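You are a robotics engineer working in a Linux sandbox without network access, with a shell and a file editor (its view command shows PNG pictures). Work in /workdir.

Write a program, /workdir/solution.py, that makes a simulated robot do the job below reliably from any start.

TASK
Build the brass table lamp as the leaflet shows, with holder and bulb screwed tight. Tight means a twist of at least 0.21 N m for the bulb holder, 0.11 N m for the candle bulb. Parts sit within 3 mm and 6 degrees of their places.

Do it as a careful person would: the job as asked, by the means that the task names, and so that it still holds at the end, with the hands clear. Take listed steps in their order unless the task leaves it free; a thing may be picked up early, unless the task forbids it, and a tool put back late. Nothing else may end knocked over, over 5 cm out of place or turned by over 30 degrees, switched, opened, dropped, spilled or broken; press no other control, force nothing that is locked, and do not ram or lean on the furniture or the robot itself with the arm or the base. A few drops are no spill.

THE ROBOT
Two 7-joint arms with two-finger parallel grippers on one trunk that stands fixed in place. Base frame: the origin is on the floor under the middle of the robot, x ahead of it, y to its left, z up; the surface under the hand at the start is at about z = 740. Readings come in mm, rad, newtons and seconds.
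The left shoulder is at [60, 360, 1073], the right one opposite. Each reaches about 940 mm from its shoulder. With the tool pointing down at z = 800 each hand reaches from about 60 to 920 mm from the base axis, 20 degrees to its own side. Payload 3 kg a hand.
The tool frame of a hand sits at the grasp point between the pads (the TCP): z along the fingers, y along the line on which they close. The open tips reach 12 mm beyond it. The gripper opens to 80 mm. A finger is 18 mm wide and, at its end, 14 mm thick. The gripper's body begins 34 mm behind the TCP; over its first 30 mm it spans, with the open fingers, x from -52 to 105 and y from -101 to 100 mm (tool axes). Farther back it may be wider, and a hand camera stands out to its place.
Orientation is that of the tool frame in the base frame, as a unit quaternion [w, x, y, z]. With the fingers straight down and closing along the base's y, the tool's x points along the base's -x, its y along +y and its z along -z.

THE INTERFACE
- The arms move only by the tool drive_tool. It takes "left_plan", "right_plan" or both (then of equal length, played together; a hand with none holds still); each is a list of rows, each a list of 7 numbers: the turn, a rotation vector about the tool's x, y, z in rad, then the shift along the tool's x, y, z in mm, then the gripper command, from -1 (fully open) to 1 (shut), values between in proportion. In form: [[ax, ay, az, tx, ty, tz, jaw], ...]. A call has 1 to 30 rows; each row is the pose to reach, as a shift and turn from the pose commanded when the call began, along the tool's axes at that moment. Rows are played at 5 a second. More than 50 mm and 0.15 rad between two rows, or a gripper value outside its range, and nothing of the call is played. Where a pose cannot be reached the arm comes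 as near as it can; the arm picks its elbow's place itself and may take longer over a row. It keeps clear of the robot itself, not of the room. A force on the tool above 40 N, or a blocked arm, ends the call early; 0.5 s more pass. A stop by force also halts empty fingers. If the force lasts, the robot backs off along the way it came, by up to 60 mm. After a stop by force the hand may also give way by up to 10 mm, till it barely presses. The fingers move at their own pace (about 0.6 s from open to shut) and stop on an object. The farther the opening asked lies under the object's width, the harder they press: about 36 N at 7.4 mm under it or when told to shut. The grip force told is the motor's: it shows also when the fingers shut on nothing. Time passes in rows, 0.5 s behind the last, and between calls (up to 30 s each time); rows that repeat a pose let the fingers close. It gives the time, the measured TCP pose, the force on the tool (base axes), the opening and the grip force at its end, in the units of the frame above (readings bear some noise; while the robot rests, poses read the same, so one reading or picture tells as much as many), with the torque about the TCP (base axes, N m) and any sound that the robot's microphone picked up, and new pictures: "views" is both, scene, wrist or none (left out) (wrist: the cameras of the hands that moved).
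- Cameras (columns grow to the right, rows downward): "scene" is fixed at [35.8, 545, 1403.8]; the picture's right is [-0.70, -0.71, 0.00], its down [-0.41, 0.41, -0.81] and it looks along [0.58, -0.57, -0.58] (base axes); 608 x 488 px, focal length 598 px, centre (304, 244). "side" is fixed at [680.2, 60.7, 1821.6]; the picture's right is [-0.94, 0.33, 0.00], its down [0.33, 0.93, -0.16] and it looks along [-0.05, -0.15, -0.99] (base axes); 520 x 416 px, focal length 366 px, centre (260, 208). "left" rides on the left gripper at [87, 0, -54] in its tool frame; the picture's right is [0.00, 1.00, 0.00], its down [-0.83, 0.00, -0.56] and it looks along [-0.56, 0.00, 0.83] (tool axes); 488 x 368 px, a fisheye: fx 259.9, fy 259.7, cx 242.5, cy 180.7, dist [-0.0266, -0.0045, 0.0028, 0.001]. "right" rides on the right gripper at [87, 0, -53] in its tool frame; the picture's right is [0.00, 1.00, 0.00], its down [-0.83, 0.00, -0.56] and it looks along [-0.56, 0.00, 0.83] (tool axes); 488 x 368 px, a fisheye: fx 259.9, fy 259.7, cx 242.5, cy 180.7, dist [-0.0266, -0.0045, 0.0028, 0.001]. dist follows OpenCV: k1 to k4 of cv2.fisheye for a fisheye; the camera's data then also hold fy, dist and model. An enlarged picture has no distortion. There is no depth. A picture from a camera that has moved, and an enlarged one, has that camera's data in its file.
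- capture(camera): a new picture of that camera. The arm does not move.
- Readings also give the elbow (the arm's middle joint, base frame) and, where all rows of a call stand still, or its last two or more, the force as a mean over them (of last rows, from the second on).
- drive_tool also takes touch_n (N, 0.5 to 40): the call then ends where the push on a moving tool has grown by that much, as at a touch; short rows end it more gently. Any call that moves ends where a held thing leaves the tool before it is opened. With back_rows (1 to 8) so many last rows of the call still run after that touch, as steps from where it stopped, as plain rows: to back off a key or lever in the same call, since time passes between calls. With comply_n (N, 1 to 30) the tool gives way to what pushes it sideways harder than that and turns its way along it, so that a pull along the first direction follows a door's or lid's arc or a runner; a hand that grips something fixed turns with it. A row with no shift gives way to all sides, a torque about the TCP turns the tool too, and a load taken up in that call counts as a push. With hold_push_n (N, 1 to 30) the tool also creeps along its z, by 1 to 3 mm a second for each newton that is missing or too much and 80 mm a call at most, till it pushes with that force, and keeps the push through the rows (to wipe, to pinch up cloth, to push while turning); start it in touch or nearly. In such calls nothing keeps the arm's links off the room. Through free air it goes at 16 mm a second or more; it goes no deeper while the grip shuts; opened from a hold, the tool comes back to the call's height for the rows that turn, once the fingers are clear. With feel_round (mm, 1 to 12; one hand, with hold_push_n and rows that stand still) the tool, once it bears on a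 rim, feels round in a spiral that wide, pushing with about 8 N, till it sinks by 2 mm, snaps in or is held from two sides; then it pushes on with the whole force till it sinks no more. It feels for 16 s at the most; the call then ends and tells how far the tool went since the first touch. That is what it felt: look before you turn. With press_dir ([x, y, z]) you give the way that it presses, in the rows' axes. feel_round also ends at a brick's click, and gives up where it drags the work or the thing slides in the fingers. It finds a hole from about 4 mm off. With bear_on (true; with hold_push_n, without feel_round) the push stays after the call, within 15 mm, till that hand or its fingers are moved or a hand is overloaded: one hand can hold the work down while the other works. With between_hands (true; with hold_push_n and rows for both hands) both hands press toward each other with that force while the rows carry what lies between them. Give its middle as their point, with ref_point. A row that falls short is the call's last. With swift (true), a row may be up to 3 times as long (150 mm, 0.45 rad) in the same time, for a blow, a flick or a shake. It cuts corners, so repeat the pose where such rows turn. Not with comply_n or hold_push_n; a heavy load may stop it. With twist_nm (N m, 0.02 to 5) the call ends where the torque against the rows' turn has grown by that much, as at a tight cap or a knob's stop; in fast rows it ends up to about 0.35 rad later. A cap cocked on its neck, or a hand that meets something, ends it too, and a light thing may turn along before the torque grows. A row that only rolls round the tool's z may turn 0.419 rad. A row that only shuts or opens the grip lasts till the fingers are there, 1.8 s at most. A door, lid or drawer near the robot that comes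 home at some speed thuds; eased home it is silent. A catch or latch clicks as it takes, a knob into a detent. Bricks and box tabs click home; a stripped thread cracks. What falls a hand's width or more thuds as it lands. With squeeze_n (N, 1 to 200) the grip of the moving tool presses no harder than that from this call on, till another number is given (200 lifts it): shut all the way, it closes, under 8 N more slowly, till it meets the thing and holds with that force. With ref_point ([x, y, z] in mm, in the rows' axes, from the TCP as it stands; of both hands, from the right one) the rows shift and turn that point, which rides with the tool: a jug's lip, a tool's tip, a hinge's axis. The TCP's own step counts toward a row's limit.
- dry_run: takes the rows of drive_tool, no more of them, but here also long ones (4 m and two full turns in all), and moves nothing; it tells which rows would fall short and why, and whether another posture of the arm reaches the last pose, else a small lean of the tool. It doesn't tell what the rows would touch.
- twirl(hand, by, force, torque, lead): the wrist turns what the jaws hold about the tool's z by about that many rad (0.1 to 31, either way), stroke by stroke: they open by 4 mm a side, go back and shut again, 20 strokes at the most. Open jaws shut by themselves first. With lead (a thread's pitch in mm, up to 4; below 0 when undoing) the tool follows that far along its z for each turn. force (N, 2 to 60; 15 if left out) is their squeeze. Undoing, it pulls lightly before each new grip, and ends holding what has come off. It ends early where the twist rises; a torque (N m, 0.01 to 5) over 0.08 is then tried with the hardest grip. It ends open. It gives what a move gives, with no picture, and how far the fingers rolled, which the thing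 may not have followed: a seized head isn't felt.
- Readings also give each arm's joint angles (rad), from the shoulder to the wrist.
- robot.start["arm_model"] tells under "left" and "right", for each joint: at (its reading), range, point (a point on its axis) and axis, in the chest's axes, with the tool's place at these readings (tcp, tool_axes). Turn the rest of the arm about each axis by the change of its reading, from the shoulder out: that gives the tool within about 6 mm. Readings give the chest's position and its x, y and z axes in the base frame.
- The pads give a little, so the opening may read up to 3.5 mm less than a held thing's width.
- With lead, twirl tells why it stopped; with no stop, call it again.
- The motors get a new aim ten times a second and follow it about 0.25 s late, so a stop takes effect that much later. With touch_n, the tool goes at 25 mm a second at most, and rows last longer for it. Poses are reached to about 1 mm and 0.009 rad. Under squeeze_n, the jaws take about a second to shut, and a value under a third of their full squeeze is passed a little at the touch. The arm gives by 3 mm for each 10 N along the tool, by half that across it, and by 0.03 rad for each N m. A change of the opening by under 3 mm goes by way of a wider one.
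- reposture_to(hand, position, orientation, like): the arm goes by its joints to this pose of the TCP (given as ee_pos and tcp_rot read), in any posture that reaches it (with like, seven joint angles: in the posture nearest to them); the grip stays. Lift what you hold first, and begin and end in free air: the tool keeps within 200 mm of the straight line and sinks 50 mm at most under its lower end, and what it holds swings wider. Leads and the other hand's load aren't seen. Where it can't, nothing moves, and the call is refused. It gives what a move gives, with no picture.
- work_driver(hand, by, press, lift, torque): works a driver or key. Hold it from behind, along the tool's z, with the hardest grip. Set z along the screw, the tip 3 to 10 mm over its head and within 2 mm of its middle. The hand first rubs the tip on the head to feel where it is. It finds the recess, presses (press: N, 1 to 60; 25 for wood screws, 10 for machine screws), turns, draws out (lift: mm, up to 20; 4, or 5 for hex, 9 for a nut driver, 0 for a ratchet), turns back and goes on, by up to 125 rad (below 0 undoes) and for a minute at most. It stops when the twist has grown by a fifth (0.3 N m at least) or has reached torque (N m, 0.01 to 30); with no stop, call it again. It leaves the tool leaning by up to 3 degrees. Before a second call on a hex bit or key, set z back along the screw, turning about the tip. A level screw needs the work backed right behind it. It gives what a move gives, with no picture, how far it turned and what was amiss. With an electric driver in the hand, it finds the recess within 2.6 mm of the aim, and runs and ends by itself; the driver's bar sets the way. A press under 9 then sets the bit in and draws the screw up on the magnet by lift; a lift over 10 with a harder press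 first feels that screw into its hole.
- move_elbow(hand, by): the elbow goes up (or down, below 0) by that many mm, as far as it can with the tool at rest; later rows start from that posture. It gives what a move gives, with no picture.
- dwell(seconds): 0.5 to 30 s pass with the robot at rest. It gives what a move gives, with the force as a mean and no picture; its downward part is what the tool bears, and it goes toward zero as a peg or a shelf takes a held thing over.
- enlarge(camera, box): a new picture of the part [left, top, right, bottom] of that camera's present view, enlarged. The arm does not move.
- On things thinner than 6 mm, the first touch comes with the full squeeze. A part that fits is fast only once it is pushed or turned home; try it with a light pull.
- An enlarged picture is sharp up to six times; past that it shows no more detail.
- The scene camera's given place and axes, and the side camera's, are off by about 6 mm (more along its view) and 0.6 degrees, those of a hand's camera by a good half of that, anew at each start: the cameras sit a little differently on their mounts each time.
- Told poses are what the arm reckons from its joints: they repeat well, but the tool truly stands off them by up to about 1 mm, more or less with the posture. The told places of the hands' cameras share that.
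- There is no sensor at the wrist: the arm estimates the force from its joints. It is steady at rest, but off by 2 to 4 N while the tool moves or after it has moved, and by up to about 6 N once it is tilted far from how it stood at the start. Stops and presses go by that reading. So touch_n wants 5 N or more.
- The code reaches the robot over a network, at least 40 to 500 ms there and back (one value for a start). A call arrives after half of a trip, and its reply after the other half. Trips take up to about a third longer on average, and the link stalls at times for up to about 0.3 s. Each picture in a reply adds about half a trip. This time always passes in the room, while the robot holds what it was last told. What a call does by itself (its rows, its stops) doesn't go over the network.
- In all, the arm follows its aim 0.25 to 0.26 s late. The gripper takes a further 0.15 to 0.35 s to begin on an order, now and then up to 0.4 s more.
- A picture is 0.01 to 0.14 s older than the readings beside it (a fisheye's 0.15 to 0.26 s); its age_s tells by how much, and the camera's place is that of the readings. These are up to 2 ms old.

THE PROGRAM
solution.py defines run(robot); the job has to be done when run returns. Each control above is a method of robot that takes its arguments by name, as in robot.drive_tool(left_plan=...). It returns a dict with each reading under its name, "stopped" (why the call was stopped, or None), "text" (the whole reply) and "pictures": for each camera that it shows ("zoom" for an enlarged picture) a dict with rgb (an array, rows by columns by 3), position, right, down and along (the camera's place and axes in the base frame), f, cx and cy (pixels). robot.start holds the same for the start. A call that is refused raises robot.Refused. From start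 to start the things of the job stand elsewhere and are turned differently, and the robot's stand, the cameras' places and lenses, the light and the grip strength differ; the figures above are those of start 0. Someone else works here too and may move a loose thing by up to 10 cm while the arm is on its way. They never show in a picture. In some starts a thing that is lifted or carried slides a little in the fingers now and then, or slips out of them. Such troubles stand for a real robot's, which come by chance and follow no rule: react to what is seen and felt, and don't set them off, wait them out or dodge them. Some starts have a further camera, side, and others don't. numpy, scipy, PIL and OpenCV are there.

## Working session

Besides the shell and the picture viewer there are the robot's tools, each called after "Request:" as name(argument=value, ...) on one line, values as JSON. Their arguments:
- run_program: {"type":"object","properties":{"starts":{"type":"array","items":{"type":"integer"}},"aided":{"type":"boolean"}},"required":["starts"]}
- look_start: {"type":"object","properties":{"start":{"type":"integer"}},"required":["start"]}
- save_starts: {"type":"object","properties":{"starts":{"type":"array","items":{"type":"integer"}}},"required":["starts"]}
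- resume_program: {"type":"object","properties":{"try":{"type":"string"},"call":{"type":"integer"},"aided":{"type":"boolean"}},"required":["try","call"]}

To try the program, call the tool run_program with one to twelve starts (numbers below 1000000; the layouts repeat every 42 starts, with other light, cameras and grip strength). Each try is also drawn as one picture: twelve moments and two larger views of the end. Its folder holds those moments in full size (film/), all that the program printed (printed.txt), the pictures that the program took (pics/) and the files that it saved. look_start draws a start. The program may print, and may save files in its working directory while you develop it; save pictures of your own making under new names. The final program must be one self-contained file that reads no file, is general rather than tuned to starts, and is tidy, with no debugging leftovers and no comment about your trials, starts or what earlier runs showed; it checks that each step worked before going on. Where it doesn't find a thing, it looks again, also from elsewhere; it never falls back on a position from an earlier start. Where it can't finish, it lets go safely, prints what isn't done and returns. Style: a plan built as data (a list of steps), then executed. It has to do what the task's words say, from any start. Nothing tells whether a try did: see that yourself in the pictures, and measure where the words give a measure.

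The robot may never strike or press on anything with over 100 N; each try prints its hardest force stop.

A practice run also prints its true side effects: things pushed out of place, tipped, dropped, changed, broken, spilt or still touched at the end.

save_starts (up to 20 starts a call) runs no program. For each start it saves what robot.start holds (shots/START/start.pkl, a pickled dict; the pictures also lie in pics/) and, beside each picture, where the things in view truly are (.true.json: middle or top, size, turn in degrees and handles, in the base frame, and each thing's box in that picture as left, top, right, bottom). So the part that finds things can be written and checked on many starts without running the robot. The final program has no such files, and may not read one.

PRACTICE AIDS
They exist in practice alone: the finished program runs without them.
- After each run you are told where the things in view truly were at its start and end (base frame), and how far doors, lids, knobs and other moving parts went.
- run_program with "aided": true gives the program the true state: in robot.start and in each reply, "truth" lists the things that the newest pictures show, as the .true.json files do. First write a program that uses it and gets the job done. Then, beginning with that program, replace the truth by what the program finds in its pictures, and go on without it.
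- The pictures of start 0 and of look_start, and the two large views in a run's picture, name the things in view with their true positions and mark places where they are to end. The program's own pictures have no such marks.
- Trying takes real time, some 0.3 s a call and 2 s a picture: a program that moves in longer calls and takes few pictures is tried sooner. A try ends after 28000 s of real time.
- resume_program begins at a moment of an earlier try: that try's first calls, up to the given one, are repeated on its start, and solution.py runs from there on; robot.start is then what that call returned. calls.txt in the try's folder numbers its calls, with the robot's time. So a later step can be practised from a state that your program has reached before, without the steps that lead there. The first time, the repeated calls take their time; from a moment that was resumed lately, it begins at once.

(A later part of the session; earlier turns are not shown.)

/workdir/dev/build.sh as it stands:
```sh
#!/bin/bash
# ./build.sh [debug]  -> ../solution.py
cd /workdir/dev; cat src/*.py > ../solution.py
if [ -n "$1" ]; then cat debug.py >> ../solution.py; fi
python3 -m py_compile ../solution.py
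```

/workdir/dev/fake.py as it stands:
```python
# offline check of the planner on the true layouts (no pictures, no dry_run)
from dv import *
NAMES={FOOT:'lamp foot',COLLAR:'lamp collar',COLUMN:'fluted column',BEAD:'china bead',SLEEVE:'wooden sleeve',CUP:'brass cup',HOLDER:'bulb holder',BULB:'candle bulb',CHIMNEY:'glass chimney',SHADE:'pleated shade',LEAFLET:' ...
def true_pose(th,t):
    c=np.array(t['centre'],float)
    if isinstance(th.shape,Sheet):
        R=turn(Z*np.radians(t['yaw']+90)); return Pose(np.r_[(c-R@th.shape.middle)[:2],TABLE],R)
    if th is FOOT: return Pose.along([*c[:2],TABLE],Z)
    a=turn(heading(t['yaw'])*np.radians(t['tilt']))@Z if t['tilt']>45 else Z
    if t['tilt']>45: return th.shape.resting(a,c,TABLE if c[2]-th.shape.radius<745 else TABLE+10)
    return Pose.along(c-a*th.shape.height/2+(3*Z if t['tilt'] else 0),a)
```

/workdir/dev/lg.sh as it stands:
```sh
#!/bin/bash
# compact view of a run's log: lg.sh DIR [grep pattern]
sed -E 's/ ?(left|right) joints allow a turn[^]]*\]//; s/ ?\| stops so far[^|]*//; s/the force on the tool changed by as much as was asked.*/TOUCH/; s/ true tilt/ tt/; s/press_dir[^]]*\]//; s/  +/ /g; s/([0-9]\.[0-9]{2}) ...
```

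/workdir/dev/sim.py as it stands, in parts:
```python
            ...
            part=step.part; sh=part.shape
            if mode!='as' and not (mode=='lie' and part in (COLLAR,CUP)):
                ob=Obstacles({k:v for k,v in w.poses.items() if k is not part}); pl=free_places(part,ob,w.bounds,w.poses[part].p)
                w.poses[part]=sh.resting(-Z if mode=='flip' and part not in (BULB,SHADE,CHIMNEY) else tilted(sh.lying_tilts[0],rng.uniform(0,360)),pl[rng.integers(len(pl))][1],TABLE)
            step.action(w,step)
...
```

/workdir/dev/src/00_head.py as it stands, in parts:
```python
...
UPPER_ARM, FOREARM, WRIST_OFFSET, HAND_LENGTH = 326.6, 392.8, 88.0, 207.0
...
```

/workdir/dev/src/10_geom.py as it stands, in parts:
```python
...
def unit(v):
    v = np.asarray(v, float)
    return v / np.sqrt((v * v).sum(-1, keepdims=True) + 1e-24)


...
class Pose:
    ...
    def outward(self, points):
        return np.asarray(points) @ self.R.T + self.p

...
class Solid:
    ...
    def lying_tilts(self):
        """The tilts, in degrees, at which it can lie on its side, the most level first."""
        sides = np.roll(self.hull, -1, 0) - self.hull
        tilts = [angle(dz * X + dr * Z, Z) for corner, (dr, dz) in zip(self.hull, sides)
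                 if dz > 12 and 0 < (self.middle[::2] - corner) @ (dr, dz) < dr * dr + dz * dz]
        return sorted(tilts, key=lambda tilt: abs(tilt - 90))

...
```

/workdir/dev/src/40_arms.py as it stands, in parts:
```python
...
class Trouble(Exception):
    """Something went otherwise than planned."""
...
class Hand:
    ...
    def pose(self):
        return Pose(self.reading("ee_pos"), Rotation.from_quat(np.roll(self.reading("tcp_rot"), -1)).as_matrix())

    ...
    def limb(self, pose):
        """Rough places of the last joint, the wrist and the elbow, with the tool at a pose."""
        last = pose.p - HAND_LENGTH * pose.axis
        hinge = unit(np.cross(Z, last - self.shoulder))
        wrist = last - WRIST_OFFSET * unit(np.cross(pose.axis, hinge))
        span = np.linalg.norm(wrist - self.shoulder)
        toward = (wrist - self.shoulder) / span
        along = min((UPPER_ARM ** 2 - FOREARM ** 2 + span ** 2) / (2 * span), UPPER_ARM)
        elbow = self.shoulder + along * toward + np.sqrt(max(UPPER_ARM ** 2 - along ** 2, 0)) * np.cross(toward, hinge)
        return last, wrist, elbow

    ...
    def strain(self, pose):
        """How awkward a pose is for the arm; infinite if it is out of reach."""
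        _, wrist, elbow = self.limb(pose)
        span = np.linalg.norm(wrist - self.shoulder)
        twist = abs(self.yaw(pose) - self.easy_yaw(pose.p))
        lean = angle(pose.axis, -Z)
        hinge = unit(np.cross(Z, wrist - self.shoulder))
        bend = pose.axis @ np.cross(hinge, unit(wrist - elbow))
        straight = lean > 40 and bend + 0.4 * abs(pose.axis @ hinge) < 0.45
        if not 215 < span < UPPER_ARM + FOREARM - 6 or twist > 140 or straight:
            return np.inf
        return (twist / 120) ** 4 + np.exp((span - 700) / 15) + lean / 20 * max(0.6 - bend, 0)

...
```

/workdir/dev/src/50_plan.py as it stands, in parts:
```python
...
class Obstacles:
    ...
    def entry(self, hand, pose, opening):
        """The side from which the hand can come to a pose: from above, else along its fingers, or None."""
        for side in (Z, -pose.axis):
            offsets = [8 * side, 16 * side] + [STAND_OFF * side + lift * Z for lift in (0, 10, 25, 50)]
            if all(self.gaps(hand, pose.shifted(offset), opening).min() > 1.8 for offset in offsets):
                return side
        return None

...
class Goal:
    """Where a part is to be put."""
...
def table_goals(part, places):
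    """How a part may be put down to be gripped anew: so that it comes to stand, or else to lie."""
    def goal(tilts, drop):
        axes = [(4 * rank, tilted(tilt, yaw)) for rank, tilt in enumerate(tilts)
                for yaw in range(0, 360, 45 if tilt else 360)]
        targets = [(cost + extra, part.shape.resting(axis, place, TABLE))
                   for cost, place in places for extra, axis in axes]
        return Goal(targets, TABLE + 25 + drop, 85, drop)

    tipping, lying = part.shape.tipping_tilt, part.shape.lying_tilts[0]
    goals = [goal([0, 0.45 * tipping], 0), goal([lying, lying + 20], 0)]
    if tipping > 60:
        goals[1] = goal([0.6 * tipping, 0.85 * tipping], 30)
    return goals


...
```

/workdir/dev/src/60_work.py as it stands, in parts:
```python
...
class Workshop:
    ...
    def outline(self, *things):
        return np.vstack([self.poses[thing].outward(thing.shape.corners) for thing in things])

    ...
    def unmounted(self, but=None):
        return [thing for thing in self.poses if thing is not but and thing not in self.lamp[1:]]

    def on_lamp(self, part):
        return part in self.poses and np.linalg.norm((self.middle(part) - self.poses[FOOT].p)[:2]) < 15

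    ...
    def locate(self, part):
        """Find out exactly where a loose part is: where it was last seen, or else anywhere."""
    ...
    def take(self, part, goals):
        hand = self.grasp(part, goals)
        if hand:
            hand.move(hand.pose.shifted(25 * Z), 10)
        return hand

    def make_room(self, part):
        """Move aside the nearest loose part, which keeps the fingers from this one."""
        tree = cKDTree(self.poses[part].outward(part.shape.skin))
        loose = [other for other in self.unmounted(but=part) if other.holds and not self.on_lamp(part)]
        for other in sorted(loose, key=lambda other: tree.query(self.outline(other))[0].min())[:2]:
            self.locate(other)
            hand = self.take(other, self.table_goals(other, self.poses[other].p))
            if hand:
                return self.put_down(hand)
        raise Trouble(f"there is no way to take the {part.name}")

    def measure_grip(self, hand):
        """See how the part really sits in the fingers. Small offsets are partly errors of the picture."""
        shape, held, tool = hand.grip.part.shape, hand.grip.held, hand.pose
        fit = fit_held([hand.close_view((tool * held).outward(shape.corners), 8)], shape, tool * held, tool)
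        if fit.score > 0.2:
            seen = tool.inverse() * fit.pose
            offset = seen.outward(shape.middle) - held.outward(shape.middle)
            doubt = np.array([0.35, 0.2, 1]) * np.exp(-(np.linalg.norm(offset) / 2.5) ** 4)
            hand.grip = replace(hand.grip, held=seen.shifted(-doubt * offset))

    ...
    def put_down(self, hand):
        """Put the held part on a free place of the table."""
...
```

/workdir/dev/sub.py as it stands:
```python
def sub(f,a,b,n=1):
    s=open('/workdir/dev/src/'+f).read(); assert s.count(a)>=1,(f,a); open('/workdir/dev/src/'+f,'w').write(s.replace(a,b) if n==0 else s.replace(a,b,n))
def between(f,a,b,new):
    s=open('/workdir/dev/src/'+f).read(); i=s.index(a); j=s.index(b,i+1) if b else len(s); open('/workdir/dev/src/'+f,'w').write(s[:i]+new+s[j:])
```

```bash
cd /workdir/dev; export OMP_NUM_THREADS=1; python3 - <<'E'
from sub import *
sub('40_arms.py','''        wrist = last - WRIST_OFFSET * unit(np.cross(pose.axis, hinge))
''','''        slope = np.cross(hinge, Z) - 0.4 * Z
        wrist = last - WRIST_OFFSET * unit(slope - (slope @ pose.axis) * pose.axis)
''')
sub('40_arms.py','''np.cross(toward, hinge)
''','''unit(np.cross(toward, hinge))
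''')
sub('40_arms.py','''        straight = lean > 40 and bend + 0.4 * abs(pose.axis @ hinge) < 0.45
''','''        straight = lean > 40 and (bend < 0 or np.hypot(bend, pose.axis @ hinge) < 0.45)
''')
sub('50_plan.py','''    goals = [goal([0, 0.45 * tipping], 0), goal([lying, lying + 20], 0)]
    if tipping > 60:
        goals[1] = goal([0.6 * tipping, 0.85 * tipping], 30)
    return goals
''','''    if tipping > 60:
        return [goal([0], 0), goal([0.5 * tipping, 0.75 * tipping, 0.97 * tipping], 30), goal([lying], 0)]
    return [goal([0, 0.45 * tipping], 0), goal([lying, lying + 20], 0)]
''')
between('60_work.py','    def make_room(self','    def measure_grip(self','''    def make_room(self, part):
        """Move aside a loose part that stands so near that it may keep the fingers from this one."""
        tree = cKDTree(self.poses[part].outward(part.shape.skin))
        gaps = {other: tree.query(self.outline(other))[0].min() for other in self.unmounted(but=part)
                if other.holds and not self.on_lamp(other)}
        for other in sorted((other for other in gaps if gaps[other] < 90), key=gaps.get):
            self.locate(other)
            hand = self.take(other, self.table_goals(other, self.poses[other].p))
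            if hand:
                return self.put_down(hand)
        raise Trouble(f"there is no way to take the {part.name}")

''')
E
sed -i "s/if mode!='as' and not (mode=='lie' and part in (COLLAR,CUP)):/if mode!='as' and not (mode=='lie' and part in (COLLAR,CUP)) and not (mode=='flat' and part not in (COLLAR,CUP)):/; s/mode=='flip' and part/mode in ('flip','flat') and part/" sim.py
(timeout 560 python3 sim.py flat 2 18 5 1 30 > a.out 2>&1 & timeout 560 python3 sim.py lie 1 2 8 21 33 > b.out 2>&1; wait); cat a.out b.out
```

```text
2 - - - collar/l20/f160/base down(380,-132,t130,h-2,l30) collar/l50/f80/base column/l22/f70 bead sleeve/l20/f20 -/9s -/8s cup/l30/f150/g3/9s down(380,-213,t73,h14,l77) cup - holder/l20/f70 holder bulb himney shade sim 574 cpu 66
18 - - - collar/l10/f170/base down(380,-108,t130,h-2,l40) collar/l50/f80/base column rise35 bead sleeve -/8s -/7s cup/l30/f150/g3/8s down(380,-7,t73,h14,l77) cup holder bulb himney/l30/f60 shade sim 535 cpu 46
5 - - - collar/l10/f170/base down(380,8,t130,h-2,l40) collar/l50/f80/base column/l30/f30 rise32 bead sleeve -/9s -/9s cup/l30/f150/g3/10s down(380,-7,t73,h14,l77) cup holder bulb himney shade/l10/f10/g3 sim 546 cpu 54
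1 - - - collar/l10/f170/base down(380,152,t130,h-1,l40) collar/l50/f80/base column rise35 bead sleeve -/9s -/9s cup/l30/f150/g3/9s down(380,-143,t73,h14,l77) cup holder bulb himney shade sim 513 cpu 54
30 - - - collar/l10/f170/base down(380,-8,t130,h-2,l40) collar/l50/f80/base column rise35 bead sleeve -/7s -/7s cup/l30/f150/g3/8s down(380,-7,t73,h14,l77) cup holder bulb himney shade sim 536 cpu 46
1 collar column/l22/f70 bead/l20/f70 - - - himney/12s down(710,320,t0,h-2,l0) sleeve/l20/f70 cup - holder/l20/f70 holder - bulb/l30/f60 bulb himney/l20/f70 shade/l32/f90 sim 589 cpu 72
2 collar column/l22/f70 bead/l30/f60 sleeve/f90 cup - holder/l30/f60 holder - bulb/l30/f60 bulb himney/l40/f50 shade/l55/f60 sim 546 cpu 34
8 collar column/l12/f80 bead/l10/f80 sleeve/l20/f70 cup - holder/l10/f80 holder - bulb/l30/f60 bulb himney/l30/f60 - - - TROUBLE(there is no way to take the shade) sim 510 cpu 27
21 collar column/l16/f80/g2 rise60 bead/l20/f70 sleeve/f90 cup - holder/l20/f70 holder - bulb/l20/f70 bulb himney/l20/f70 shade/l27/f90 sim 529 cpu 42
33 collar column/l22/f70/8s bead/l30/f60 sleeve/l20/f70 cup - holder/l30/f60 holder - bulb/l30/f60 bulb himney/l30/f60 shade/l45/f70 sim 571 cpu 37
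```

```bash
cd /workdir/dev
./build.sh debug
```

```text
(no output)
```

Request:
run_program(starts=[5,16,18,22,36,13,12,19,2,6,11,15], aided=true)

```text
start 5: the program ran to its end; ended at 470 s after 272 calls; force stops 0; side effects: lamp foot is still touched; picture: runs/020_start5/film.png
truly, at the start (base frame, mm): lamp foot middle [562.0, 104.0, 821.0], turned 154.0 degrees; lamp collar middle [792.0, 155.0, 751.0], turned -115.0 degrees; fluted column middle [892.0, 128.0, 768.0], turned -18.0 degrees; china bead middle [569.0, 292.0, 763.0], turned 32.0 degrees; wooden sleeve middle [635.0, 357.0, 760.0], turned 157.0 degrees; brass cup middle [546.0, -47.0, 747.0], turned -119.0 degrees; glass chimney middle [746.0, 71.0, 796.0], turned -67.0 degrees; pleated shade middle [820.0, -128.0, 797.0], turned -88.0 degrees; bulb holder middle [675.0, -141.0, 770.0], turned -179.0 degrees; candle bulb middle [671.0, -265.0, 775.0], turned 127.0 degrees; parts board middle [740.0, -115.0, 754.0], turned -90.0 degrees; peg board middle [656.0, 341.0, 751.0], turned -105.0 degrees
truly, at the end (base frame, mm): lamp foot middle [376.0, 440.0, 1028.0], turned -101.0 degrees; lamp collar middle [375.0, 439.0, 982.0], turned 43.0 degrees; fluted column middle [892.0, 128.0, 768.0], turned -18.0 degrees; china bead middle [569.0, 292.0, 763.0], turned 32.0 degrees; wooden sleeve middle [635.0, 357.0, 760.0], turned 157.0 degrees; brass cup middle [546.0, -47.0, 747.0], turned -119.0 degrees; glass chimney middle [746.0, 71.0, 796.0], turned -67.0 degrees; pleated shade middle [820.0, -128.0, 797.0], turned -88.0 degrees; bulb holder middle [675.0, -141.0, 770.0], turned -179.0 degrees; candle bulb middle [671.0, -265.0, 775.0], turned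 127.0 degrees
Slide the collar onto the rod: the collar is not in the fingers.
Slide the collar onto the rod: the foot is not where it was.
Slide the collar onto the rod: the foot is not where it was.
Slide the collar onto the rod: the foot is not where it was.
Slide the collar onto the rod: the foot is not where it was.
Slide the collar onto the rod: the foot is not where it was.
Slide the collar onto the rod: the foot is not where it was.
Slide the collar onto the rod: the foot is not where it was.
Not done: Slide the collar onto the rod; Slide the column on, narrow end up; Slide the bead on; Slide the sleeve on; Slide the cup on, open side up; Screw the bulb holder tight; Screw the bulb tight; Stand the chimney in the cup; Set the shade on the chimney; Take the hands away.

start 16: the program ran to its end; ended at 395 s after 222 calls; force stops 0; side effects: none; picture: runs/020_start16/film.png
truly, at the start (base frame, mm): lamp foot middle [540.0, 50.0, 821.0], turned -90.0 degrees; lamp collar middle [701.0, 146.0, 751.0], turned 41.0 degrees; fluted column middle [533.0, 209.0, 778.0], turned 43.0 degrees; china bead middle [368.0, 268.0, 757.0], turned -84.0 degrees; wooden sleeve middle [693.0, 247.0, 750.0], turned -104.0 degrees; brass cup middle [334.0, -180.0, 747.0], turned 108.0 degrees; glass chimney middle [398.0, 76.0, 796.0], turned -168.0 degrees; pleated shade middle [650.0, -286.0, 797.0], turned -97.0 degrees; bulb holder middle [646.0, 14.0, 760.0], turned -139.0 degrees; candle bulb middle [428.0, -138.0, 775.0], turned 5.0 degrees; parts board middle [605.0, -185.0, 754.0], turned -95.0 degrees; peg board middle [472.0, 264.0, 751.0], turned -103.0 degrees; leaflet middle [888.0, 22.0, 873.0], turned -92.0 degrees
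truly, at the end (base frame, mm): lamp foot middle [540.0, 50.0, 821.0], turned -90.0 degrees; lamp collar middle [540.0, 51.0, 775.0], turned 31.0 degrees; fluted column middle [540.0, 50.0, 814.0], turned 23.0 degrees; china bead middle [368.0, 268.0, 757.0], turned -84.0 degrees; wooden sleeve middle [693.0, 247.0, 750.0], turned -104.0 degrees; brass cup middle [334.0, -180.0, 747.0], turned 108.0 degrees; glass chimney middle [398.0, 76.0, 796.0], turned -168.0 degrees; pleated shade middle [650.0, -286.0, 797.0], turned -97.0 degrees; bulb holder middle [646.0, 14.0, 760.0], turned -139.0 degrees; candle bulb middle [428.0, -138.0, 775.0], turned 5.0 degrees; peg board middle [472.0, 264.0, 751.0], turned -103.0 degrees
Slide the bead on: the left arm did not get through.
Slide the bead on: the left arm did not get through.
Slide the bead on: the left arm did not get through.
Slide the bead on: the left arm did not get through.
Slide the bead on: the left arm did not get through.
Slide the bead on: the left arm did not get through.
Slide the bead on: the left arm did not get through.
Slide the bead on: the left arm did not get through.
Not done: Slide the bead on; Slide the sleeve on; Slide the cup on, open side up; Screw the bulb holder tight; Screw the bulb tight; Stand the chimney in the cup; Set the shade on the chimney; Take the hands away.

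start 18: the program ran to its end; ended at 1015 s after 514 calls; force stops 0; side effects: none; picture: runs/020_start18/film.png
truly, at the start (base frame, mm): lamp foot middle [590.0, -50.0, 821.0], turned -90.0 degrees; lamp collar middle [745.0, -56.0, 751.0], turned -178.0 degrees; fluted column middle [376.0, 124.0, 768.0], turned 105.0 degrees; china bead middle [713.0, 223.0, 753.0], turned 160.0 degrees; wooden sleeve middle [378.0, 179.0, 750.0], turned -179.0 degrees; brass cup middle [456.0, 32.0, 747.0], turned 71.0 degrees; glass chimney middle [775.0, -89.0, 765.0], turned -43.0 degrees; pleated shade middle [509.0, -405.0, 792.0], turned 164.0 degrees; bulb holder middle [691.0, -252.0, 770.0], turned -159.0 degrees; candle bulb middle [472.0, -246.0, 775.0], turned -94.0 degrees; parts board middle [641.0, -261.0, 754.0], turned -87.0 degrees; peg board middle [600.0, 150.0, 751.0], turned -90.0 degrees
truly, at the end (base frame, mm): lamp foot middle [590.0, -50.0, 821.0], turned -91.0 degrees; lamp collar middle [590.0, -50.0, 775.0], turned 131.0 degrees; fluted column middle [590.0, -50.0, 814.0], turned 103.0 degrees; china bead middle [590.0, -49.0, 855.0], turned 110.0 degrees; wooden sleeve middle [590.0, -50.0, 878.0], turned 150.0 degrees; brass cup middle [590.0, -50.0, 895.0], turned 59.0 degrees; glass chimney middle [591.0, -50.0, 948.0], turned 82.0 degrees; pleated shade middle [590.0, -49.0, 981.0], turned -171.0 degrees; bulb holder middle [590.0, -50.0, 912.0], turned -157.0 degrees; candle bulb middle [590.0, -50.0, 951.0], turned -76.0 degrees
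Screw the bulb holder tight: the bulb holder is not in the fingers.
The lamp is built.

start 22: the program ran to its end; ended at 1218 s after 654 calls; force stops 0; side effects: none; picture: runs/020_start22/film.png
truly, at the start (base frame, mm): lamp foot middle [661.0, 58.0, 821.0], turned -90.0 degrees; lamp collar middle [687.0, 397.0, 751.0], turned 62.0 degrees; fluted column middle [604.0, 246.0, 778.0], turned 116.0 degrees; china bead middle [533.0, 54.0, 753.0], turned -75.0 degrees; wooden sleeve middle [784.0, 126.0, 750.0], turned 76.0 degrees; brass cup middle [399.0, -153.0, 747.0], turned 111.0 degrees; glass chimney middle [758.0, -16.0, 765.0], turned 170.0 degrees; pleated shade middle [798.0, -279.0, 793.0], turned 97.0 degrees; bulb holder middle [421.0, 19.0, 760.0], turned 150.0 degrees; candle bulb middle [620.0, -340.0, 775.0], turned -32.0 degrees; peg board middle [603.0, 239.0, 751.0], turned -97.0 degrees; parts board middle [657.0, -208.0, 754.0], turned -89.0 degrees
truly, at the end (base frame, mm): lamp foot middle [661.0, 65.0, 821.0], turned -100.0 degrees; lamp collar middle [662.0, 65.0, 775.0], turned 21.0 degrees; fluted column middle [661.0, 65.0, 814.0], turned 81.0 degrees; china bead middle [662.0, 65.0, 855.0], turned -9.0 degrees; wooden sleeve middle [662.0, 65.0, 878.0], turned -45.0 degrees; brass cup middle [661.0, 65.0, 895.0], turned 98.0 degrees; glass chimney middle [661.0, 66.0, 948.0], turned -50.0 degrees; pleated shade middle [661.0, 66.0, 981.0], turned 173.0 degrees; bulb holder middle [661.0, 65.0, 912.0], turned 122.0 degrees; candle bulb middle [661.0, 65.0, 951.0], turned -4.0 degrees
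Slide the bead on: the bead is not in the fingers.
The lamp is built.

start 36: the program ran to its end; ended at 1141 s after 573 calls; force stops 0; side effects: none; picture: runs/020_start36/film.png
truly, at the start (base frame, mm): lamp foot middle [513.0, -36.0, 821.0], turned 56.0 degrees; lamp collar middle [794.0, 29.0, 751.0], turned -76.0 degrees; fluted column middle [662.0, -76.0, 768.0], turned -154.0 degrees; china bead middle [439.0, 172.0, 753.0], turned 12.0 degrees; wooden sleeve middle [632.0, 27.0, 750.0], turned -22.0 degrees; brass cup middle [518.0, -307.0, 747.0], turned -55.0 degrees; glass chimney middle [848.0, -91.0, 764.0], turned 175.0 degrees; pleated shade middle [750.0, -283.0, 797.0], turned -91.0 degrees; bulb holder middle [787.0, -15.0, 760.0], turned 26.0 degrees; candle bulb middle [624.0, -422.0, 775.0], turned 114.0 degrees; parts board middle [706.0, -252.0, 754.0], turned -91.0 degrees; peg board middle [650.0, 150.0, 751.0], turned -90.0 degrees
truly, at the end (base frame, mm): lamp foot middle [513.0, -35.0, 821.0], turned 55.0 degrees; lamp collar middle [512.0, -36.0, 775.0], turned -128.0 degrees; fluted column middle [512.0, -35.0, 814.0], turned -142.0 degrees; china bead middle [513.0, -36.0, 855.0], turned 0.0 degrees; wooden sleeve middle [513.0, -35.0, 878.0], turned -14.0 degrees; brass cup middle [513.0, -36.0, 895.0], turned -26.0 degrees; glass chimney middle [512.0, -36.0, 948.0], turned 155.0 degrees; pleated shade middle [513.0, -36.0, 981.0], turned -61.0 degrees; bulb holder middle [513.0, -35.0, 912.0], turned 65.0 degrees
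Stand the chimney in the cup: the fingers met something beside the chimney.
Stand the chimney in the cup: the fingers met something beside the chimney.
Stand the chimney in the cup: the fingers met something beside the chimney.
The lamp is built.

start 13: the program ran to its end; ended at 1031 s after 542 calls; force stops 0; side effects: none; picture: runs/020_start13/film.png
truly, at the start (base frame, mm): lamp foot middle [359.0, 23.0, 821.0], turned -139.0 degrees; lamp collar middle [372.0, 172.0, 751.0], turned 57.0 degrees; fluted column middle [732.0, 154.0, 768.0], turned 89.0 degrees; china bead middle [578.0, 267.0, 763.0], turned 82.0 degrees; wooden sleeve middle [521.0, 63.0, 750.0], turned -166.0 degrees; brass cup middle [694.0, -67.0, 756.0], turned 125.0 degrees; glass chimney middle [644.0, 29.0, 796.0], turned 77.0 degrees; pleated shade middle [642.0, -248.0, 797.0], turned 22.0 degrees; bulb holder middle [556.0, -6.0, 760.0], turned 9.0 degrees; candle bulb middle [401.0, -209.0, 775.0], turned 78.0 degrees; parts board middle [605.0, -176.0, 754.0], turned -94.0 degrees; peg board middle [550.0, 250.0, 751.0], turned -90.0 degrees; leaflet middle [905.0, 101.0, 873.0], turned -86.0 degrees
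truly, at the end (base frame, mm): lamp foot middle [358.0, 23.0, 821.0], turned -140.0 degrees; lamp collar middle [358.0, 24.0, 775.0], turned 119.0 degrees; fluted column middle [358.0, 23.0, 814.0], turned 49.0 degrees; china bead middle [358.0, 24.0, 855.0], turned 41.0 degrees; wooden sleeve middle [358.0, 24.0, 878.0], turned 163.0 degrees; brass cup middle [358.0, 24.0, 895.0], turned 124.0 degrees; glass chimney middle [358.0, 24.0, 948.0], turned 46.0 degrees; pleated shade middle [358.0, 25.0, 981.0], turned 59.0 degrees; bulb holder middle [358.0, 23.0, 912.0], turned 18.0 degrees; candle bulb middle [358.0, 23.0, 951.0], turned 107.0 degrees; peg board middle [550.0, 250.0, 751.0], turned -90.0 degrees
Slide the collar onto the rod: the collar is not in the fingers.
The lamp is built.

start 12: the program ran to its end; ended at 1162 s after 544 calls; force stops 0; side effects: none; picture: runs/020_start12/film.png
truly, at the start (base frame, mm): lamp foot middle [633.0, 47.0, 821.0], turned -166.0 degrees; lamp collar middle [779.0, 152.0, 751.0], turned 48.0 degrees; fluted column middle [784.0, 43.0, 768.0], turned 105.0 degrees; china bead middle [504.0, 191.0, 753.0], turned -90.0 degrees; wooden sleeve middle [705.0, 267.0, 760.0], turned -69.0 degrees; brass cup middle [572.0, -89.0, 757.0], turned -54.0 degrees; glass chimney middle [473.0, -300.0, 796.0], turned 120.0 degrees; pleated shade middle [735.0, -195.0, 797.0], turned -90.0 degrees; bulb holder middle [815.0, -18.0, 760.0], turned -41.0 degrees; candle bulb middle [711.0, -297.0, 775.0], turned -169.0 degrees; parts board middle [690.0, -165.0, 754.0], turned -90.0 degrees; peg board middle [650.0, 250.0, 751.0], turned -90.0 degrees
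truly, at the end (base frame, mm): lamp foot middle [633.0, 47.0, 821.0], turned -169.0 degrees; lamp collar middle [632.0, 47.0, 775.0], turned 30.0 degrees; fluted column middle [633.0, 47.0, 814.0], turned 52.0 degrees; china bead middle [633.0, 48.0, 855.0], turned -107.0 degrees; wooden sleeve middle [634.0, 47.0, 878.0], turned -107.0 degrees; brass cup middle [632.0, 47.0, 895.0], turned -68.0 degrees; glass chimney middle [633.0, 47.0, 948.0], turned 150.0 degrees; pleated shade middle [633.0, 49.0, 981.0], turned -70.0 degrees; bulb holder middle [633.0, 47.0, 912.0], turned -37.0 degrees; candle bulb middle [633.0, 47.0, 951.0], turned -142.0 degrees
The lamp is built.

start 19: the program ran to its end; ended at 1160 s after 532 calls; force stops 0; side effects: none; picture: runs/020_start19/film.png
truly, at the start (base frame, mm): lamp foot middle [576.0, 106.0, 821.0], turned -20.0 degrees; lamp collar middle [842.0, 422.0, 751.0], turned -167.0 degrees; fluted column middle [700.0, 275.0, 778.0], turned 119.0 degrees; china bead middle [498.0, 439.0, 753.0], turned -123.0 degrees; wooden sleeve middle [530.0, 246.0, 750.0], turned -110.0 degrees; brass cup middle [482.0, -148.0, 747.0], turned 58.0 degrees; glass chimney middle [708.0, 110.0, 796.0], turned 33.0 degrees; pleated shade middle [810.0, -214.0, 793.0], turned -128.0 degrees; bulb holder middle [843.0, 128.0, 760.0], turned -51.0 degrees; candle bulb middle [559.0, -29.0, 775.0], turned 135.0 degrees; parts board middle [708.0, -98.0, 754.0], turned -90.0 degrees; peg board middle [650.0, 300.0, 751.0], turned -90.0 degrees
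truly, at the end (base frame, mm): lamp foot middle [576.0, 107.0, 821.0], turned -22.0 degrees; lamp collar middle [577.0, 106.0, 775.0], turned 120.0 degrees; fluted column middle [577.0, 107.0, 814.0], turned 87.0 degrees; china bead middle [577.0, 107.0, 855.0], turned -175.0 degrees; wooden sleeve middle [577.0, 107.0, 878.0], turned -133.0 degrees; brass cup middle [577.0, 108.0, 895.0], turned 67.0 degrees; glass chimney middle [576.0, 108.0, 948.0], turned 2.0 degrees; pleated shade middle [577.0, 109.0, 981.0], turned -160.0 degrees; bulb holder middle [576.0, 107.0, 912.0], turned -156.0 degrees; candle bulb middle [576.0, 107.0, 951.0], turned 134.0 degrees
Set the shade on the chimney: drive_tool was refused: row 1 steps farther than a row can; nothing moved.
Set the shade on the chimney: the right arm did not get through.
Set the shade on the chimney: the right arm did not get through.
Set the shade on the chimney: the right arm did not get through.
The lamp is built.

start 2: the program ran to its end; ended at 1141 s after 610 calls; force stops 0; side effects: none; picture: runs/020_start2/film.png
truly, at the start (base frame, mm): lamp foot middle [680.0, 18.0, 821.0], turned 154.0 degrees; lamp collar middle [492.0, 219.0, 751.0], turned 60.0 degrees; fluted column middle [720.0, 267.0, 753.0], turned -91.0 degrees; china bead middle [613.0, 349.0, 753.0], turned 5.0 degrees; wooden sleeve middle [429.0, -15.0, 750.0], turned -92.0 degrees; brass cup middle [538.0, -37.0, 747.0], turned 83.0 degrees; glass chimney middle [461.0, 52.0, 796.0], turned -61.0 degrees; pleated shade middle [693.0, -342.0, 796.0], turned -3.0 degrees; bulb holder middle [768.0, -82.0, 755.0], turned -31.0 degrees; candle bulb middle [572.0, -379.0, 775.0], turned -101.0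 degrees; parts board middle [629.0, -225.0, 754.0], turned -88.0 degrees; peg board middle [600.0, 200.0, 751.0], turned -90.0 degrees
truly, at the end (base frame, mm): lamp foot middle [680.0, 18.0, 821.0], turned 153.0 degrees; lamp collar middle [680.0, 18.0, 775.0], turned 33.0 degrees; fluted column middle [679.0, 17.0, 814.0], turned -144.0 degrees; china bead middle [679.0, 18.0, 855.0], turned -26.0 degrees; wooden sleeve middle [680.0, 17.0, 878.0], turned -135.0 degrees; brass cup middle [679.0, 18.0, 895.0], turned 80.0 degrees; glass chimney middle [680.0, 18.0, 948.0], turned -62.0 degrees; pleated shade middle [679.0, 17.0, 981.0], turned -16.0 degrees; bulb holder middle [680.0, 18.0, 912.0], turned 4.0 degrees
The lamp is built.

start 6: the program ran to its end; ended at 1375 s after 717 calls; force stops 0; side effects: none; picture: runs/020_start6/film.png
truly, at the start (base frame, mm): lamp foot middle [586.0, 60.0, 821.0], turned -178.0 degrees; lamp collar middle [371.0, 9.0, 751.0], turned -131.0 degrees; fluted column middle [539.0, 414.0, 753.0], turned 165.0 degrees; china bead middle [742.0, 54.0, 753.0], turned 83.0 degrees; wooden sleeve middle [449.0, 30.0, 750.0], turned 160.0 degrees; brass cup middle [637.0, -59.0, 757.0], turned 145.0 degrees; glass chimney middle [426.0, 133.0, 796.0], turned 67.0 degrees; pleated shade middle [625.0, -202.0, 797.0], turned 113.0 degrees; bulb holder middle [630.0, -342.0, 760.0], turned 175.0 degrees; candle bulb middle [775.0, -74.0, 775.0], turned 68.0 degrees; peg board middle [577.0, 277.0, 751.0], turned -100.0 degrees; parts board middle [640.0, -165.0, 754.0], turned -90.0 degrees
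truly, at the end (base frame, mm): lamp foot middle [582.0, 47.0, 821.0], turned 168.0 degrees; lamp collar middle [582.0, 47.0, 775.0], turned 154.0 degrees; fluted column middle [582.0, 47.0, 814.0], turned 178.0 degrees; china bead middle [582.0, 47.0, 855.0], turned 62.0 degrees; wooden sleeve middle [583.0, 47.0, 878.0], turned 134.0 degrees; brass cup middle [583.0, 47.0, 895.0], turned 147.0 degrees; glass chimney middle [426.0, 133.0, 796.0], turned 67.0 degrees; pleated shade middle [625.0, -202.0, 797.0], turned 113.0 degrees; bulb holder middle [582.0, 47.0, 912.0], turned 168.0 degrees; candle bulb middle [775.0, -74.0, 775.0], turned 68.0 degrees; peg board middle [577.0, 277.0, 751.0], turned -100.0 degrees
Slide the collar onto the rod: the collar is not in the fingers.
Slide the column on, narrow end up: the column does not go down into place.
Screw the bulb holder tight: the bulb holder is not where it was.
Screw the bulb holder tight: the foot is not where it was.
Screw the bulb holder tight: the foot is not where it was.
Screw the bulb holder tight: the foot is not where it was.
Screw the bulb holder tight: the foot is not where it was.
Screw the bulb holder tight: the foot is not where it was.
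Screw the bulb holder tight: the foot is not where it was.
Screw the bulb holder tight: the foot is not where it was.
Not done: Screw the bulb holder tight; Screw the bulb tight; Stand the chimney in the cup; Set the shade on the chimney; Take the hands away.

start 11: the program ran to its end; ended at 676 s after 382 calls; force stops 0; side effects: lamp foot is still touched; picture: runs/020_start11/film.png
truly, at the start (base frame, mm): lamp foot middle [593.0, -8.0, 821.0], turned -97.0 degrees; lamp collar middle [722.0, 239.0, 751.0], turned -115.0 degrees; fluted column middle [627.0, 354.0, 768.0], turned 169.0 degrees; china bead middle [401.0, -6.0, 753.0], turned -115.0 degrees; wooden sleeve middle [484.0, 236.0, 750.0], turned 95.0 degrees; brass cup middle [716.0, 47.0, 747.0], turned 64.0 degrees; glass chimney middle [336.0, -137.0, 796.0], turned -177.0 degrees; pleated shade middle [767.0, -309.0, 794.0], turned 111.0 degrees; bulb holder middle [467.0, 109.0, 760.0], turned -46.0 degrees; candle bulb middle [631.0, -292.0, 785.0], turned 158.0 degrees; peg board middle [594.0, 197.0, 751.0], turned -88.0 degrees; parts board middle [647.0, -254.0, 754.0], turned -80.0 degrees; leaflet middle [871.0, 116.0, 873.0], turned -91.0 degrees
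truly, at the end (base frame, mm): lamp foot middle [381.0, 440.0, 1015.0], turned -15.0 degrees; lamp collar middle [381.0, 440.0, 970.0], turned 25.0 degrees; fluted column middle [627.0, 354.0, 768.0], turned 169.0 degrees; china bead middle [401.0, -6.0, 753.0], turned -115.0 degrees; wooden sleeve middle [484.0, 236.0, 750.0], turned 95.0 degrees; brass cup middle [716.0, 47.0, 747.0], turned 64.0 degrees; glass chimney middle [336.0, -137.0, 796.0], turned -177.0 degrees; pleated shade middle [767.0, -309.0, 794.0], turned 111.0 degrees; bulb holder middle [467.0, 109.0, 760.0], turned -46.0 degrees; candle bulb middle [631.0, -292.0, 785.0], turned 158.0 degrees
Slide the collar onto the rod: the collar is not in the fingers.
Slide the collar onto the rod: the foot is not where it was.
Slide the collar onto the rod: the collar is not in the fingers.
Slide the collar onto the rod: the collar is not in the fingers.
Slide the collar onto the rod: the collar is not in the fingers.
Slide the collar onto the rod: the collar is not in the fingers.
Slide the collar onto the rod: the foot is not where it was.
Slide the collar onto the rod: the foot is not where it was.
Not done: Slide the collar onto the rod; Slide the column on, narrow end up; Slide the bead on; Slide the sleeve on; Slide the cup on, open side up; Screw the bulb holder tight; Screw the bulb tight; Stand the chimney in the cup; Set the shade on the chimney; Take the hands away.

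start 15: the program ran to its end; ended at 1015 s after 504 calls; force stops 0; side effects: none; picture: runs/020_start15/film.png
truly, at the start (base frame, mm): lamp foot middle [384.0, 58.0, 821.0], turned -23.0 degrees; lamp collar middle [380.0, 201.0, 751.0], turned 85.0 degrees; fluted column middle [666.0, 63.0, 768.0], turned -25.0 degrees; china bead middle [411.0, 346.0, 753.0], turned -113.0 degrees; wooden sleeve middle [681.0, 243.0, 750.0], turned 22.0 degrees; brass cup middle [434.0, -113.0, 747.0], turned 93.0 degrees; glass chimney middle [626.0, 31.0, 765.0], turned 1.0 degrees; pleated shade middle [646.0, -226.0, 797.0], turned 77.0 degrees; bulb holder middle [548.0, 65.0, 760.0], turned 12.0 degrees; candle bulb middle [722.0, -43.0, 775.0], turned -56.0 degrees; peg board middle [550.0, 250.0, 751.0], turned -90.0 degrees; parts board middle [590.0, -165.0, 754.0], turned -90.0 degrees; leaflet middle [870.0, -10.0, 873.0], turned -92.0 degrees
truly, at the end (base frame, mm): lamp foot middle [384.0, 58.0, 821.0], turned -24.0 degrees; lamp collar middle [385.0, 58.0, 775.0], turned 77.0 degrees; fluted column middle [384.0, 58.0, 814.0], turned -105.0 degrees; china bead middle [385.0, 58.0, 855.0], turned -149.0 degrees; wooden sleeve middle [385.0, 58.0, 878.0], turned -1.0 degrees; brass cup middle [385.0, 58.0, 895.0], turned -180.0 degrees; glass chimney middle [385.0, 59.0, 948.0], turned 28.0 degrees; pleated shade middle [383.0, 59.0, 981.0], turned 116.0 degrees; bulb holder middle [384.0, 58.0, 912.0], turned -60.0 degrees; candle bulb middle [384.0, 58.0, 951.0], turned 12.0 degrees; peg board middle [550.0, 250.0, 751.0], turned -90.0 degrees
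The lamp is built.
```

```bash
cd /workdir/dev; for s in 5 13 6; do echo == $s; ./lg.sh ../runs/020_start$s . 190 | awk '/do Slide the collar/{p=1} p{print; n++} /not in the fingers/{m=1} m{k++} k>3{exit}' | grep -v "recheck\|match_outline\|sightings\|confirm" | tail -14; done
```

```text
== 5
 95 166.6 fit_pose 0.1s score 0.66 foot at [562.2 104.3 820.5] tilt 0.0 | err [ 0.2 0.3 -0.5] tt 0
 96 168.5 measure_grip left
 97 168.5 fit_held 0.2s score 0.71 collar at [561.8 104.7 931.7] tilt 0.6 | err [-0.2 0.7 -0.3] tt 0
 97 168.5 held [-0. -0.1 18. ] axis deg [ 0.4 -0.3] gap 25.2 j [-36. 26. 66. 122. -31. 51. -32.]
 100 172.8 sink 
 101 174.1 drive_tool {'touch_n': 6} [562.4, 104.8, 929.0] F [-0.5, -1.3, -1.2] gap 25.2 stopped in row 3 (left hand): TOUCH
 101 174.1 sunk [562.4 104.8 929. ] short 59.0 F [-0.5 -1.3 -1.2]
 102 184.7 drive_tool {'hold_push_n': 7, 'feel_round': 4, '} [560.9, 103.9, 866.8] F [1.5, 0.4, 0.4] gap 25.2 the left tool went since the first touch: [-1.5, -0.4, 0.0] | stopped in row 3 (
 102 184.7 sink 
 103 186.0 drive_tool {'touch_n': 6} [561.4, 103.2, 871.0] F [4.9, 1.4, -2.7] gap 7.5 stopped in row 3 (left hand): TOUCH
 103 186.0 PRINT Slide the collar onto the rod: the collar is not in the fingers.
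 103 186.0 back_off
 104 187.4 inspect Slide the collar onto the rod
 110 194.6 fit_pose 0.3s score 0.10 foot at [559.5 104. 820.5] tilt 0.0 | err [ 34.5 -18. -28.5] tt 1
== 13
 69 111.6 do Slide the collar onto the rod
 82 145.4 identify 3.3s score 0.75 collar at [372.6 172.3 750.5] tilt 0.0 | err [ 0.6 0.3 -0.5] tt 0
 82 145.4 grasp collar 
 83 145.4 pick 0.7s left [372.6 172.3 768.5] yaw -80 lean 0 held [ 0. 0. 18.] [0. 0.] open 41 gaps [ 5.2 16.5 20. ]
 86 155.1 fit_pose 0.1s score 0.63 collar at [372.7 172.4 750.5] tilt 0.0 | err [ 0.7 0.4 -0.5] tt 0
 87 156.6 sink 
 88 158.6 sunk [372.7 172.9 768.2] short -0.3 F [-0.7 -2. 0.8]
 94 165.6 measure_foot left 
 96 167.7 drive_tool {} [371.2, 172.4, 915.3] F [-0.1, -0.1, 0.4] gap 9.6 heard: thud | stopped in row 6 (left hand): the held thing left the tool; the commanded pose is now the measured one
 96 167.7 PRINT Slide the collar onto the rod: the collar is not in the fingers.
 96 167.7 back_off
 97 169.1 inspect Slide the collar onto the rod
 103 176.3 fit_pose 0.3s score 0.62 foot at [358.6 22.9 820.5] tilt 0.0 | err [-0.4 -0.1 -0.5] tt 0
== 6
 69 124.5 do Slide the collar onto the rod
 82 161.2 identify 3.3s score 0.77 collar at [371.5 9. 750.7] tilt 0.0 | err [ 0.5 -0. -0.3] tt 0
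 82 161.2 grasp collar 
 83 161.2 pick 1.4s left [371.5 9. 768.7] yaw -90 lean 0 held [ 0. 0. 18.] [0. 0.] open 41 gaps [ 5.2 16.7 19.4]
 86 173.1 fit_pose 0.1s score 0.65 collar at [370.9 9. 750.6] tilt 0.0 | err [-0.1 0. -0.4] tt 0
 87 175.0 sink 
 88 177.2 sunk [370.5 8.9 768.2] short -0.5 F [2.2 0.2 1.1]
 92 182.1 measure_foot left 
 94 184.8 drive_tool {} [372.9, 9.1, 908.8] F [1.2, -3.0, -0.4] gap 0.0 heard: thud | stopped in row 7 (left hand): the held thing left the tool; the commanded pose is now the measured one
 94 184.8 PRINT Slide the collar onto the rod: the collar is not in the fingers.
 94 184.8 back_off
 95 186.4 inspect Slide the collar onto the rod
 101 194.6 fit_pose 0.3s score 0.61 foot at [585.7 60.6 820.5] tilt 0.0 | err [-0.3 0.6 -0.5] tt 0
```

```bash
cd /workdir/dev; for s in 11; do echo == $s; ./lg.sh ../runs/020_start$s 'PRINT|drive_tool|sunk|held|pick|identify' 200 | head -30; done; echo; grep -h "left the tool" ../runs/019_start*/log.txt ../runs/020_start*/log.txt | cut -c1-130; grep -c . /dev/null; for d in ../runs/019_start* ../runs/020_start*; do echo -n "$(basename $d) "; ./lg.sh $d 'sunk' | awk '{print $0}' | sed -n 2p | cut -c1-90; done
```

```text
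== 11
 82 153.5 identify 3.6s score 0.76 collar at [721.5 238.3 750.4] tilt 0.0 | err [-0.5 -0.7 -0.6] tt 0
 83 153.5 pick 0.9s left [721.5 238.3 768.4] yaw -30 lean 0 held [ 0. 0. 18.] [0. 0.] open 41 gaps [ 5.2 16.4 20. ]
 88 169.0 sunk [722. 237.9 768.7] short 0.3 F [0.6 0.3 1. ]
 101 190.7 drive_tool {} [533.6, 178.2, 1065.9] F [-0.1, -0.5, -0.4] gap 0.0 heard: thud | stopped in row 10 (left hand): the held thing left the tool; the commanded pose is now the measured one
 101 190.7 PRINT Slide the collar onto the rod: the collar is not in the fingers.
 125 230.1 PRINT Slide the collar onto the rod: the foot is not where it was.
 169 308.3 identify 3.9s score 0.72 collar at [603.2 193.1 760.5] tilt 0.0 | err [-0.8 0.1 -0.5] tt 0
 170 308.3 pick 0.7s left [603.2 193.1 778.5] yaw -60 lean 0 held [ 0. 0. 18.] [0. 0.] open 41 gaps [ 5.2 16.5 20. ]
 175 323.2 sunk [602.8 192.8 778.9] short 0.4 F [0.6 1.3 2.3]
 181 329.6 drive_tool {} [601.6, 193.2, 857.2] F [-0.1, 0.0, 1.4] gap 0.0 stopped in row 4 (left hand): the held thing left the tool; the commanded pose is now the measured one
 181 329.6 PRINT Slide the collar onto the rod: the collar is not in the fingers.
 227 410.6 identify 4.1s score 0.74 collar at [603.6 193.3 760.7] tilt 0.0 | err [-0.4 0.3 -0.3] tt 0
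 228 410.6 pick 0.6s left [603.6 193.3 778.7] yaw -60 lean 0 held [ 0. 0. 18.] [0. 0.] open 41 gaps [ 5.2 16.7 20. ]
 233 425.7 sunk [602.9 192.8 778.5] short -0.2 F [0.1 1.9 1.5]
 236 430.1 PRINT Slide the collar onto the rod: the collar is not in the fingers.
 237 431.0 drive_tool {} [603.6, 194.0, 803.7] F [0.4, 1.4, 1.0] gap 0.0 stopped in row 1 (left hand): the held thing left the tool; the commanded pose is now the measured one
 267 478.2 identify 4.4s score 0.74 collar at [603.8 194.4 760.6] tilt 0.0 | err [-0.2 0.4 -0.4] tt 0
 268 478.2 pick 0.8s left [603.8 194.4 778.6] yaw -60 lean 0 held [ 0. 0. 18.] [0. 0.] open 41 gaps [ 5.2 16.6 20. ]
 273 494.0 sunk [603.1 194.4 778. ] short -0.6 F [0.3 0.9 0.4]
 279 502.4 drive_tool {} [603.9, 194.3, 805.0] F [0.0, 2.6, 0.7] gap 0.0 stopped in row 5 (left hand): the held thing left the tool; the commanded pose is now the measured one
 279 502.4 PRINT Slide the collar onto the rod: the collar is not in the fingers.
 310 551.6 identify 3.8s score 0.73 collar at [603.9 194.6 760.8] tilt 0.0 | err [-0.1 -0.4 -0.2] tt 0
 311 551.6 pick 0.6s left [603.9 194.6 778.8] yaw -60 lean 0 held [ 0. 0. 18.] [0. 0.] open 41 gaps [ 5.2 16.8 20. ]
 316 566.4 sunk [603.9 194.3 778. ] short -0.8 F [-0.3 2. 0.8]
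 327 579.5 fit_held 0.3s score 0.70 collar at [591.7 -7.1 932. ] tilt 0.3 | err [-0.3 -0.1 -0. ] tt 0
 327 579.5 held [ 0.4 -0.2 18. ] axis deg [ 0.3 -0.1] gap 27.0 j [-86. -65. 98. 99. 66. 79. -81.]
 333 589.8 drive_tool {'touch_n': 6} [592.7, -6.9, 888.8] F [0.5, -0.5, 1.6] gap 7.4 stopped in row 12 (left hand): TOUCH
 333 589.8 PRINT Slide the collar onto the rod: the collar is not in the fingers.
 357 627.4 PRINT Slide the collar onto the rod: the foot is not where it was.
 381 670.3 PRINT Slide the collar onto the rod: the foot is not where it was.

  96  166.0    drive_tool {} [661.7, 57.3, 950.8] F [0.0, -0.8, 0.0] gap 0.0 heard: thud | stopped in row 5 (left hand): the held 
  95  152.3    drive_tool {} [526.4, 19.3, 947.9] F [2.3, -0.1, -3.1] gap 0.0 heard: thud | stopped in row 12 (left hand): the hel
 262  433.8    drive_tool {} [493.2, 277.6, 781.0] F [1.3, 0.8, -1.7] gap 0.0 stopped in row 5 (left hand): the held thing left th
 101  190.7    drive_tool {} [533.6, 178.2, 1065.9] F [-0.1, -0.5, -0.4] gap 0.0 heard: thud | stopped in row 10 (left hand): the 
 181  329.6    drive_tool {} [601.6, 193.2, 857.2] F [-0.1, 0.0, 1.4] gap 0.0 stopped in row 4 (left hand): the held thing left th
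 237  431.0    drive_tool {} [603.6, 194.0, 803.7] F [0.4, 1.4, 1.0] gap 0.0 stopped in row 1 (left hand): the held thing left the
 279  502.4    drive_tool {} [603.9, 194.3, 805.0] F [0.0, 2.6, 0.7] gap 0.0 stopped in row 5 (left hand): the held thing left the
  96  167.7    drive_tool {} [371.2, 172.4, 915.3] F [-0.1, -0.1, 0.4] gap 9.6 heard: thud | stopped in row 6 (left hand): the hel
 286  472.0    drive_tool {} [691.9, -252.2, 807.4] F [-0.2, 2.3, -2.6] gap 0.0 stopped in row 5 (right hand): the held thing left
 173  302.4    drive_tool {} [660.2, 59.7, 939.2] F [0.8, -0.5, -0.3] gap 0.0 heard: thud | stopped in row 12 (left hand): the hel
  94  184.8    drive_tool {} [372.9, 9.1, 908.8] F [1.2, -3.0, -0.4] gap 0.0 heard: thud | stopped in row 7 (left hand): the held 
0
019_start0  103 174.0 sunk [567.2 -7.1 869.5] short -0.2 F [ 0.8 1. -0.4]
019_start16  100 202.8 sunk [540.2 49.4 870.7] short 0.5 F [-0.3 1. -0.6]
019_start18  102 168.1 sunk [590.4 -47.3 869.8] short 0.3 F [-1.2 2. 0.1]
019_start2  101 164.8 sunk [679.5 17.9 869.7] short 0.0 F [ 0. 2.3 -2.4]
019_start22  168 277.6 sunk [556.6 246.5 798.4] short -0.1 F [ 1.6 0.9 -0.8]
019_start25  147 242.9 sunk [442.4 -1.7 768.3] short -0.0 F [-0.2 -1.8 1.4]
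019_start3  104 188.5 sunk [712.8 -73.1 869.8] short 0.0 F [ 0.9 1.3 -2.4]
019_start32  101 170.6 sunk [714. -42.4 870.4] short 0.1 F [-0.1 -0.5 -0.5]
019_start36  102 178.4 sunk [513.8 -32.1 867.9] short -0.2 F [0.4 1.3 0.6]
019_start4  98 183.3 sunk [596.5 2.4 869.3] short -0.4 F [-0.7 -0.4 -0.7]
019_start5  101 168.4 sunk [561.8 104.3 869.7] short -0.2 F [ 0.6 0.9 -0.7]
019_start9  104 177.3 sunk [609.3 -82.7 869.4] short -0.1 F [-0.6 1.3 1.8]
020_start11  175 323.2 sunk [602.8 192.8 778.9] short 0.4 F [0.6 1.3 2.3]
020_start12  99 202.1 sunk [632.6 47.5 870.1] short 0.1 F [-0.1 0.8 1.4]
020_start13  148 256.8 sunk [372. 172.2 768.5] short -0.1 F [-0.4 -0.5 0.5]
020_start15  103 197.6 sunk [384. 57.8 869.6] short -0.4 F [-1.4 -0.4 -1.9]
020_start16  101 222.2 sunk [539.3 50. 870.5] short -0.0 F [0.5 1.2 0.3]
020_start18  97 182.4 sunk [590.4 -49. 870.3] short 0.5 F [-0.9 3.3 -2. ]
020_start19  105 212.2 sunk [576.4 107.8 870.4] short 0.4 F [-0.3 3.8 0. ]
020_start2  102 176.2 sunk [680.1 17.2 869.9] short -0.2 F [-1. -0.3 -1. ]
020_start22  102 191.5 sunk [661.8 56.9 870.3] short 0.1 F [ 0.1 1.4 -1.1]
020_start36  103 213.0 sunk [514. -32.6 868.4] short -0.1 F [ 1.6 0.8 -0.1]
020_start5  101 174.1 sunk [562.4 104.8 929. ] short 59.0 F [-0.5 -1.3 -1.2]
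020_start6  147 294.4 sunk [295. 25.9 762. ] short -0.5 F [ 0.4 -2.4 0.5]
```

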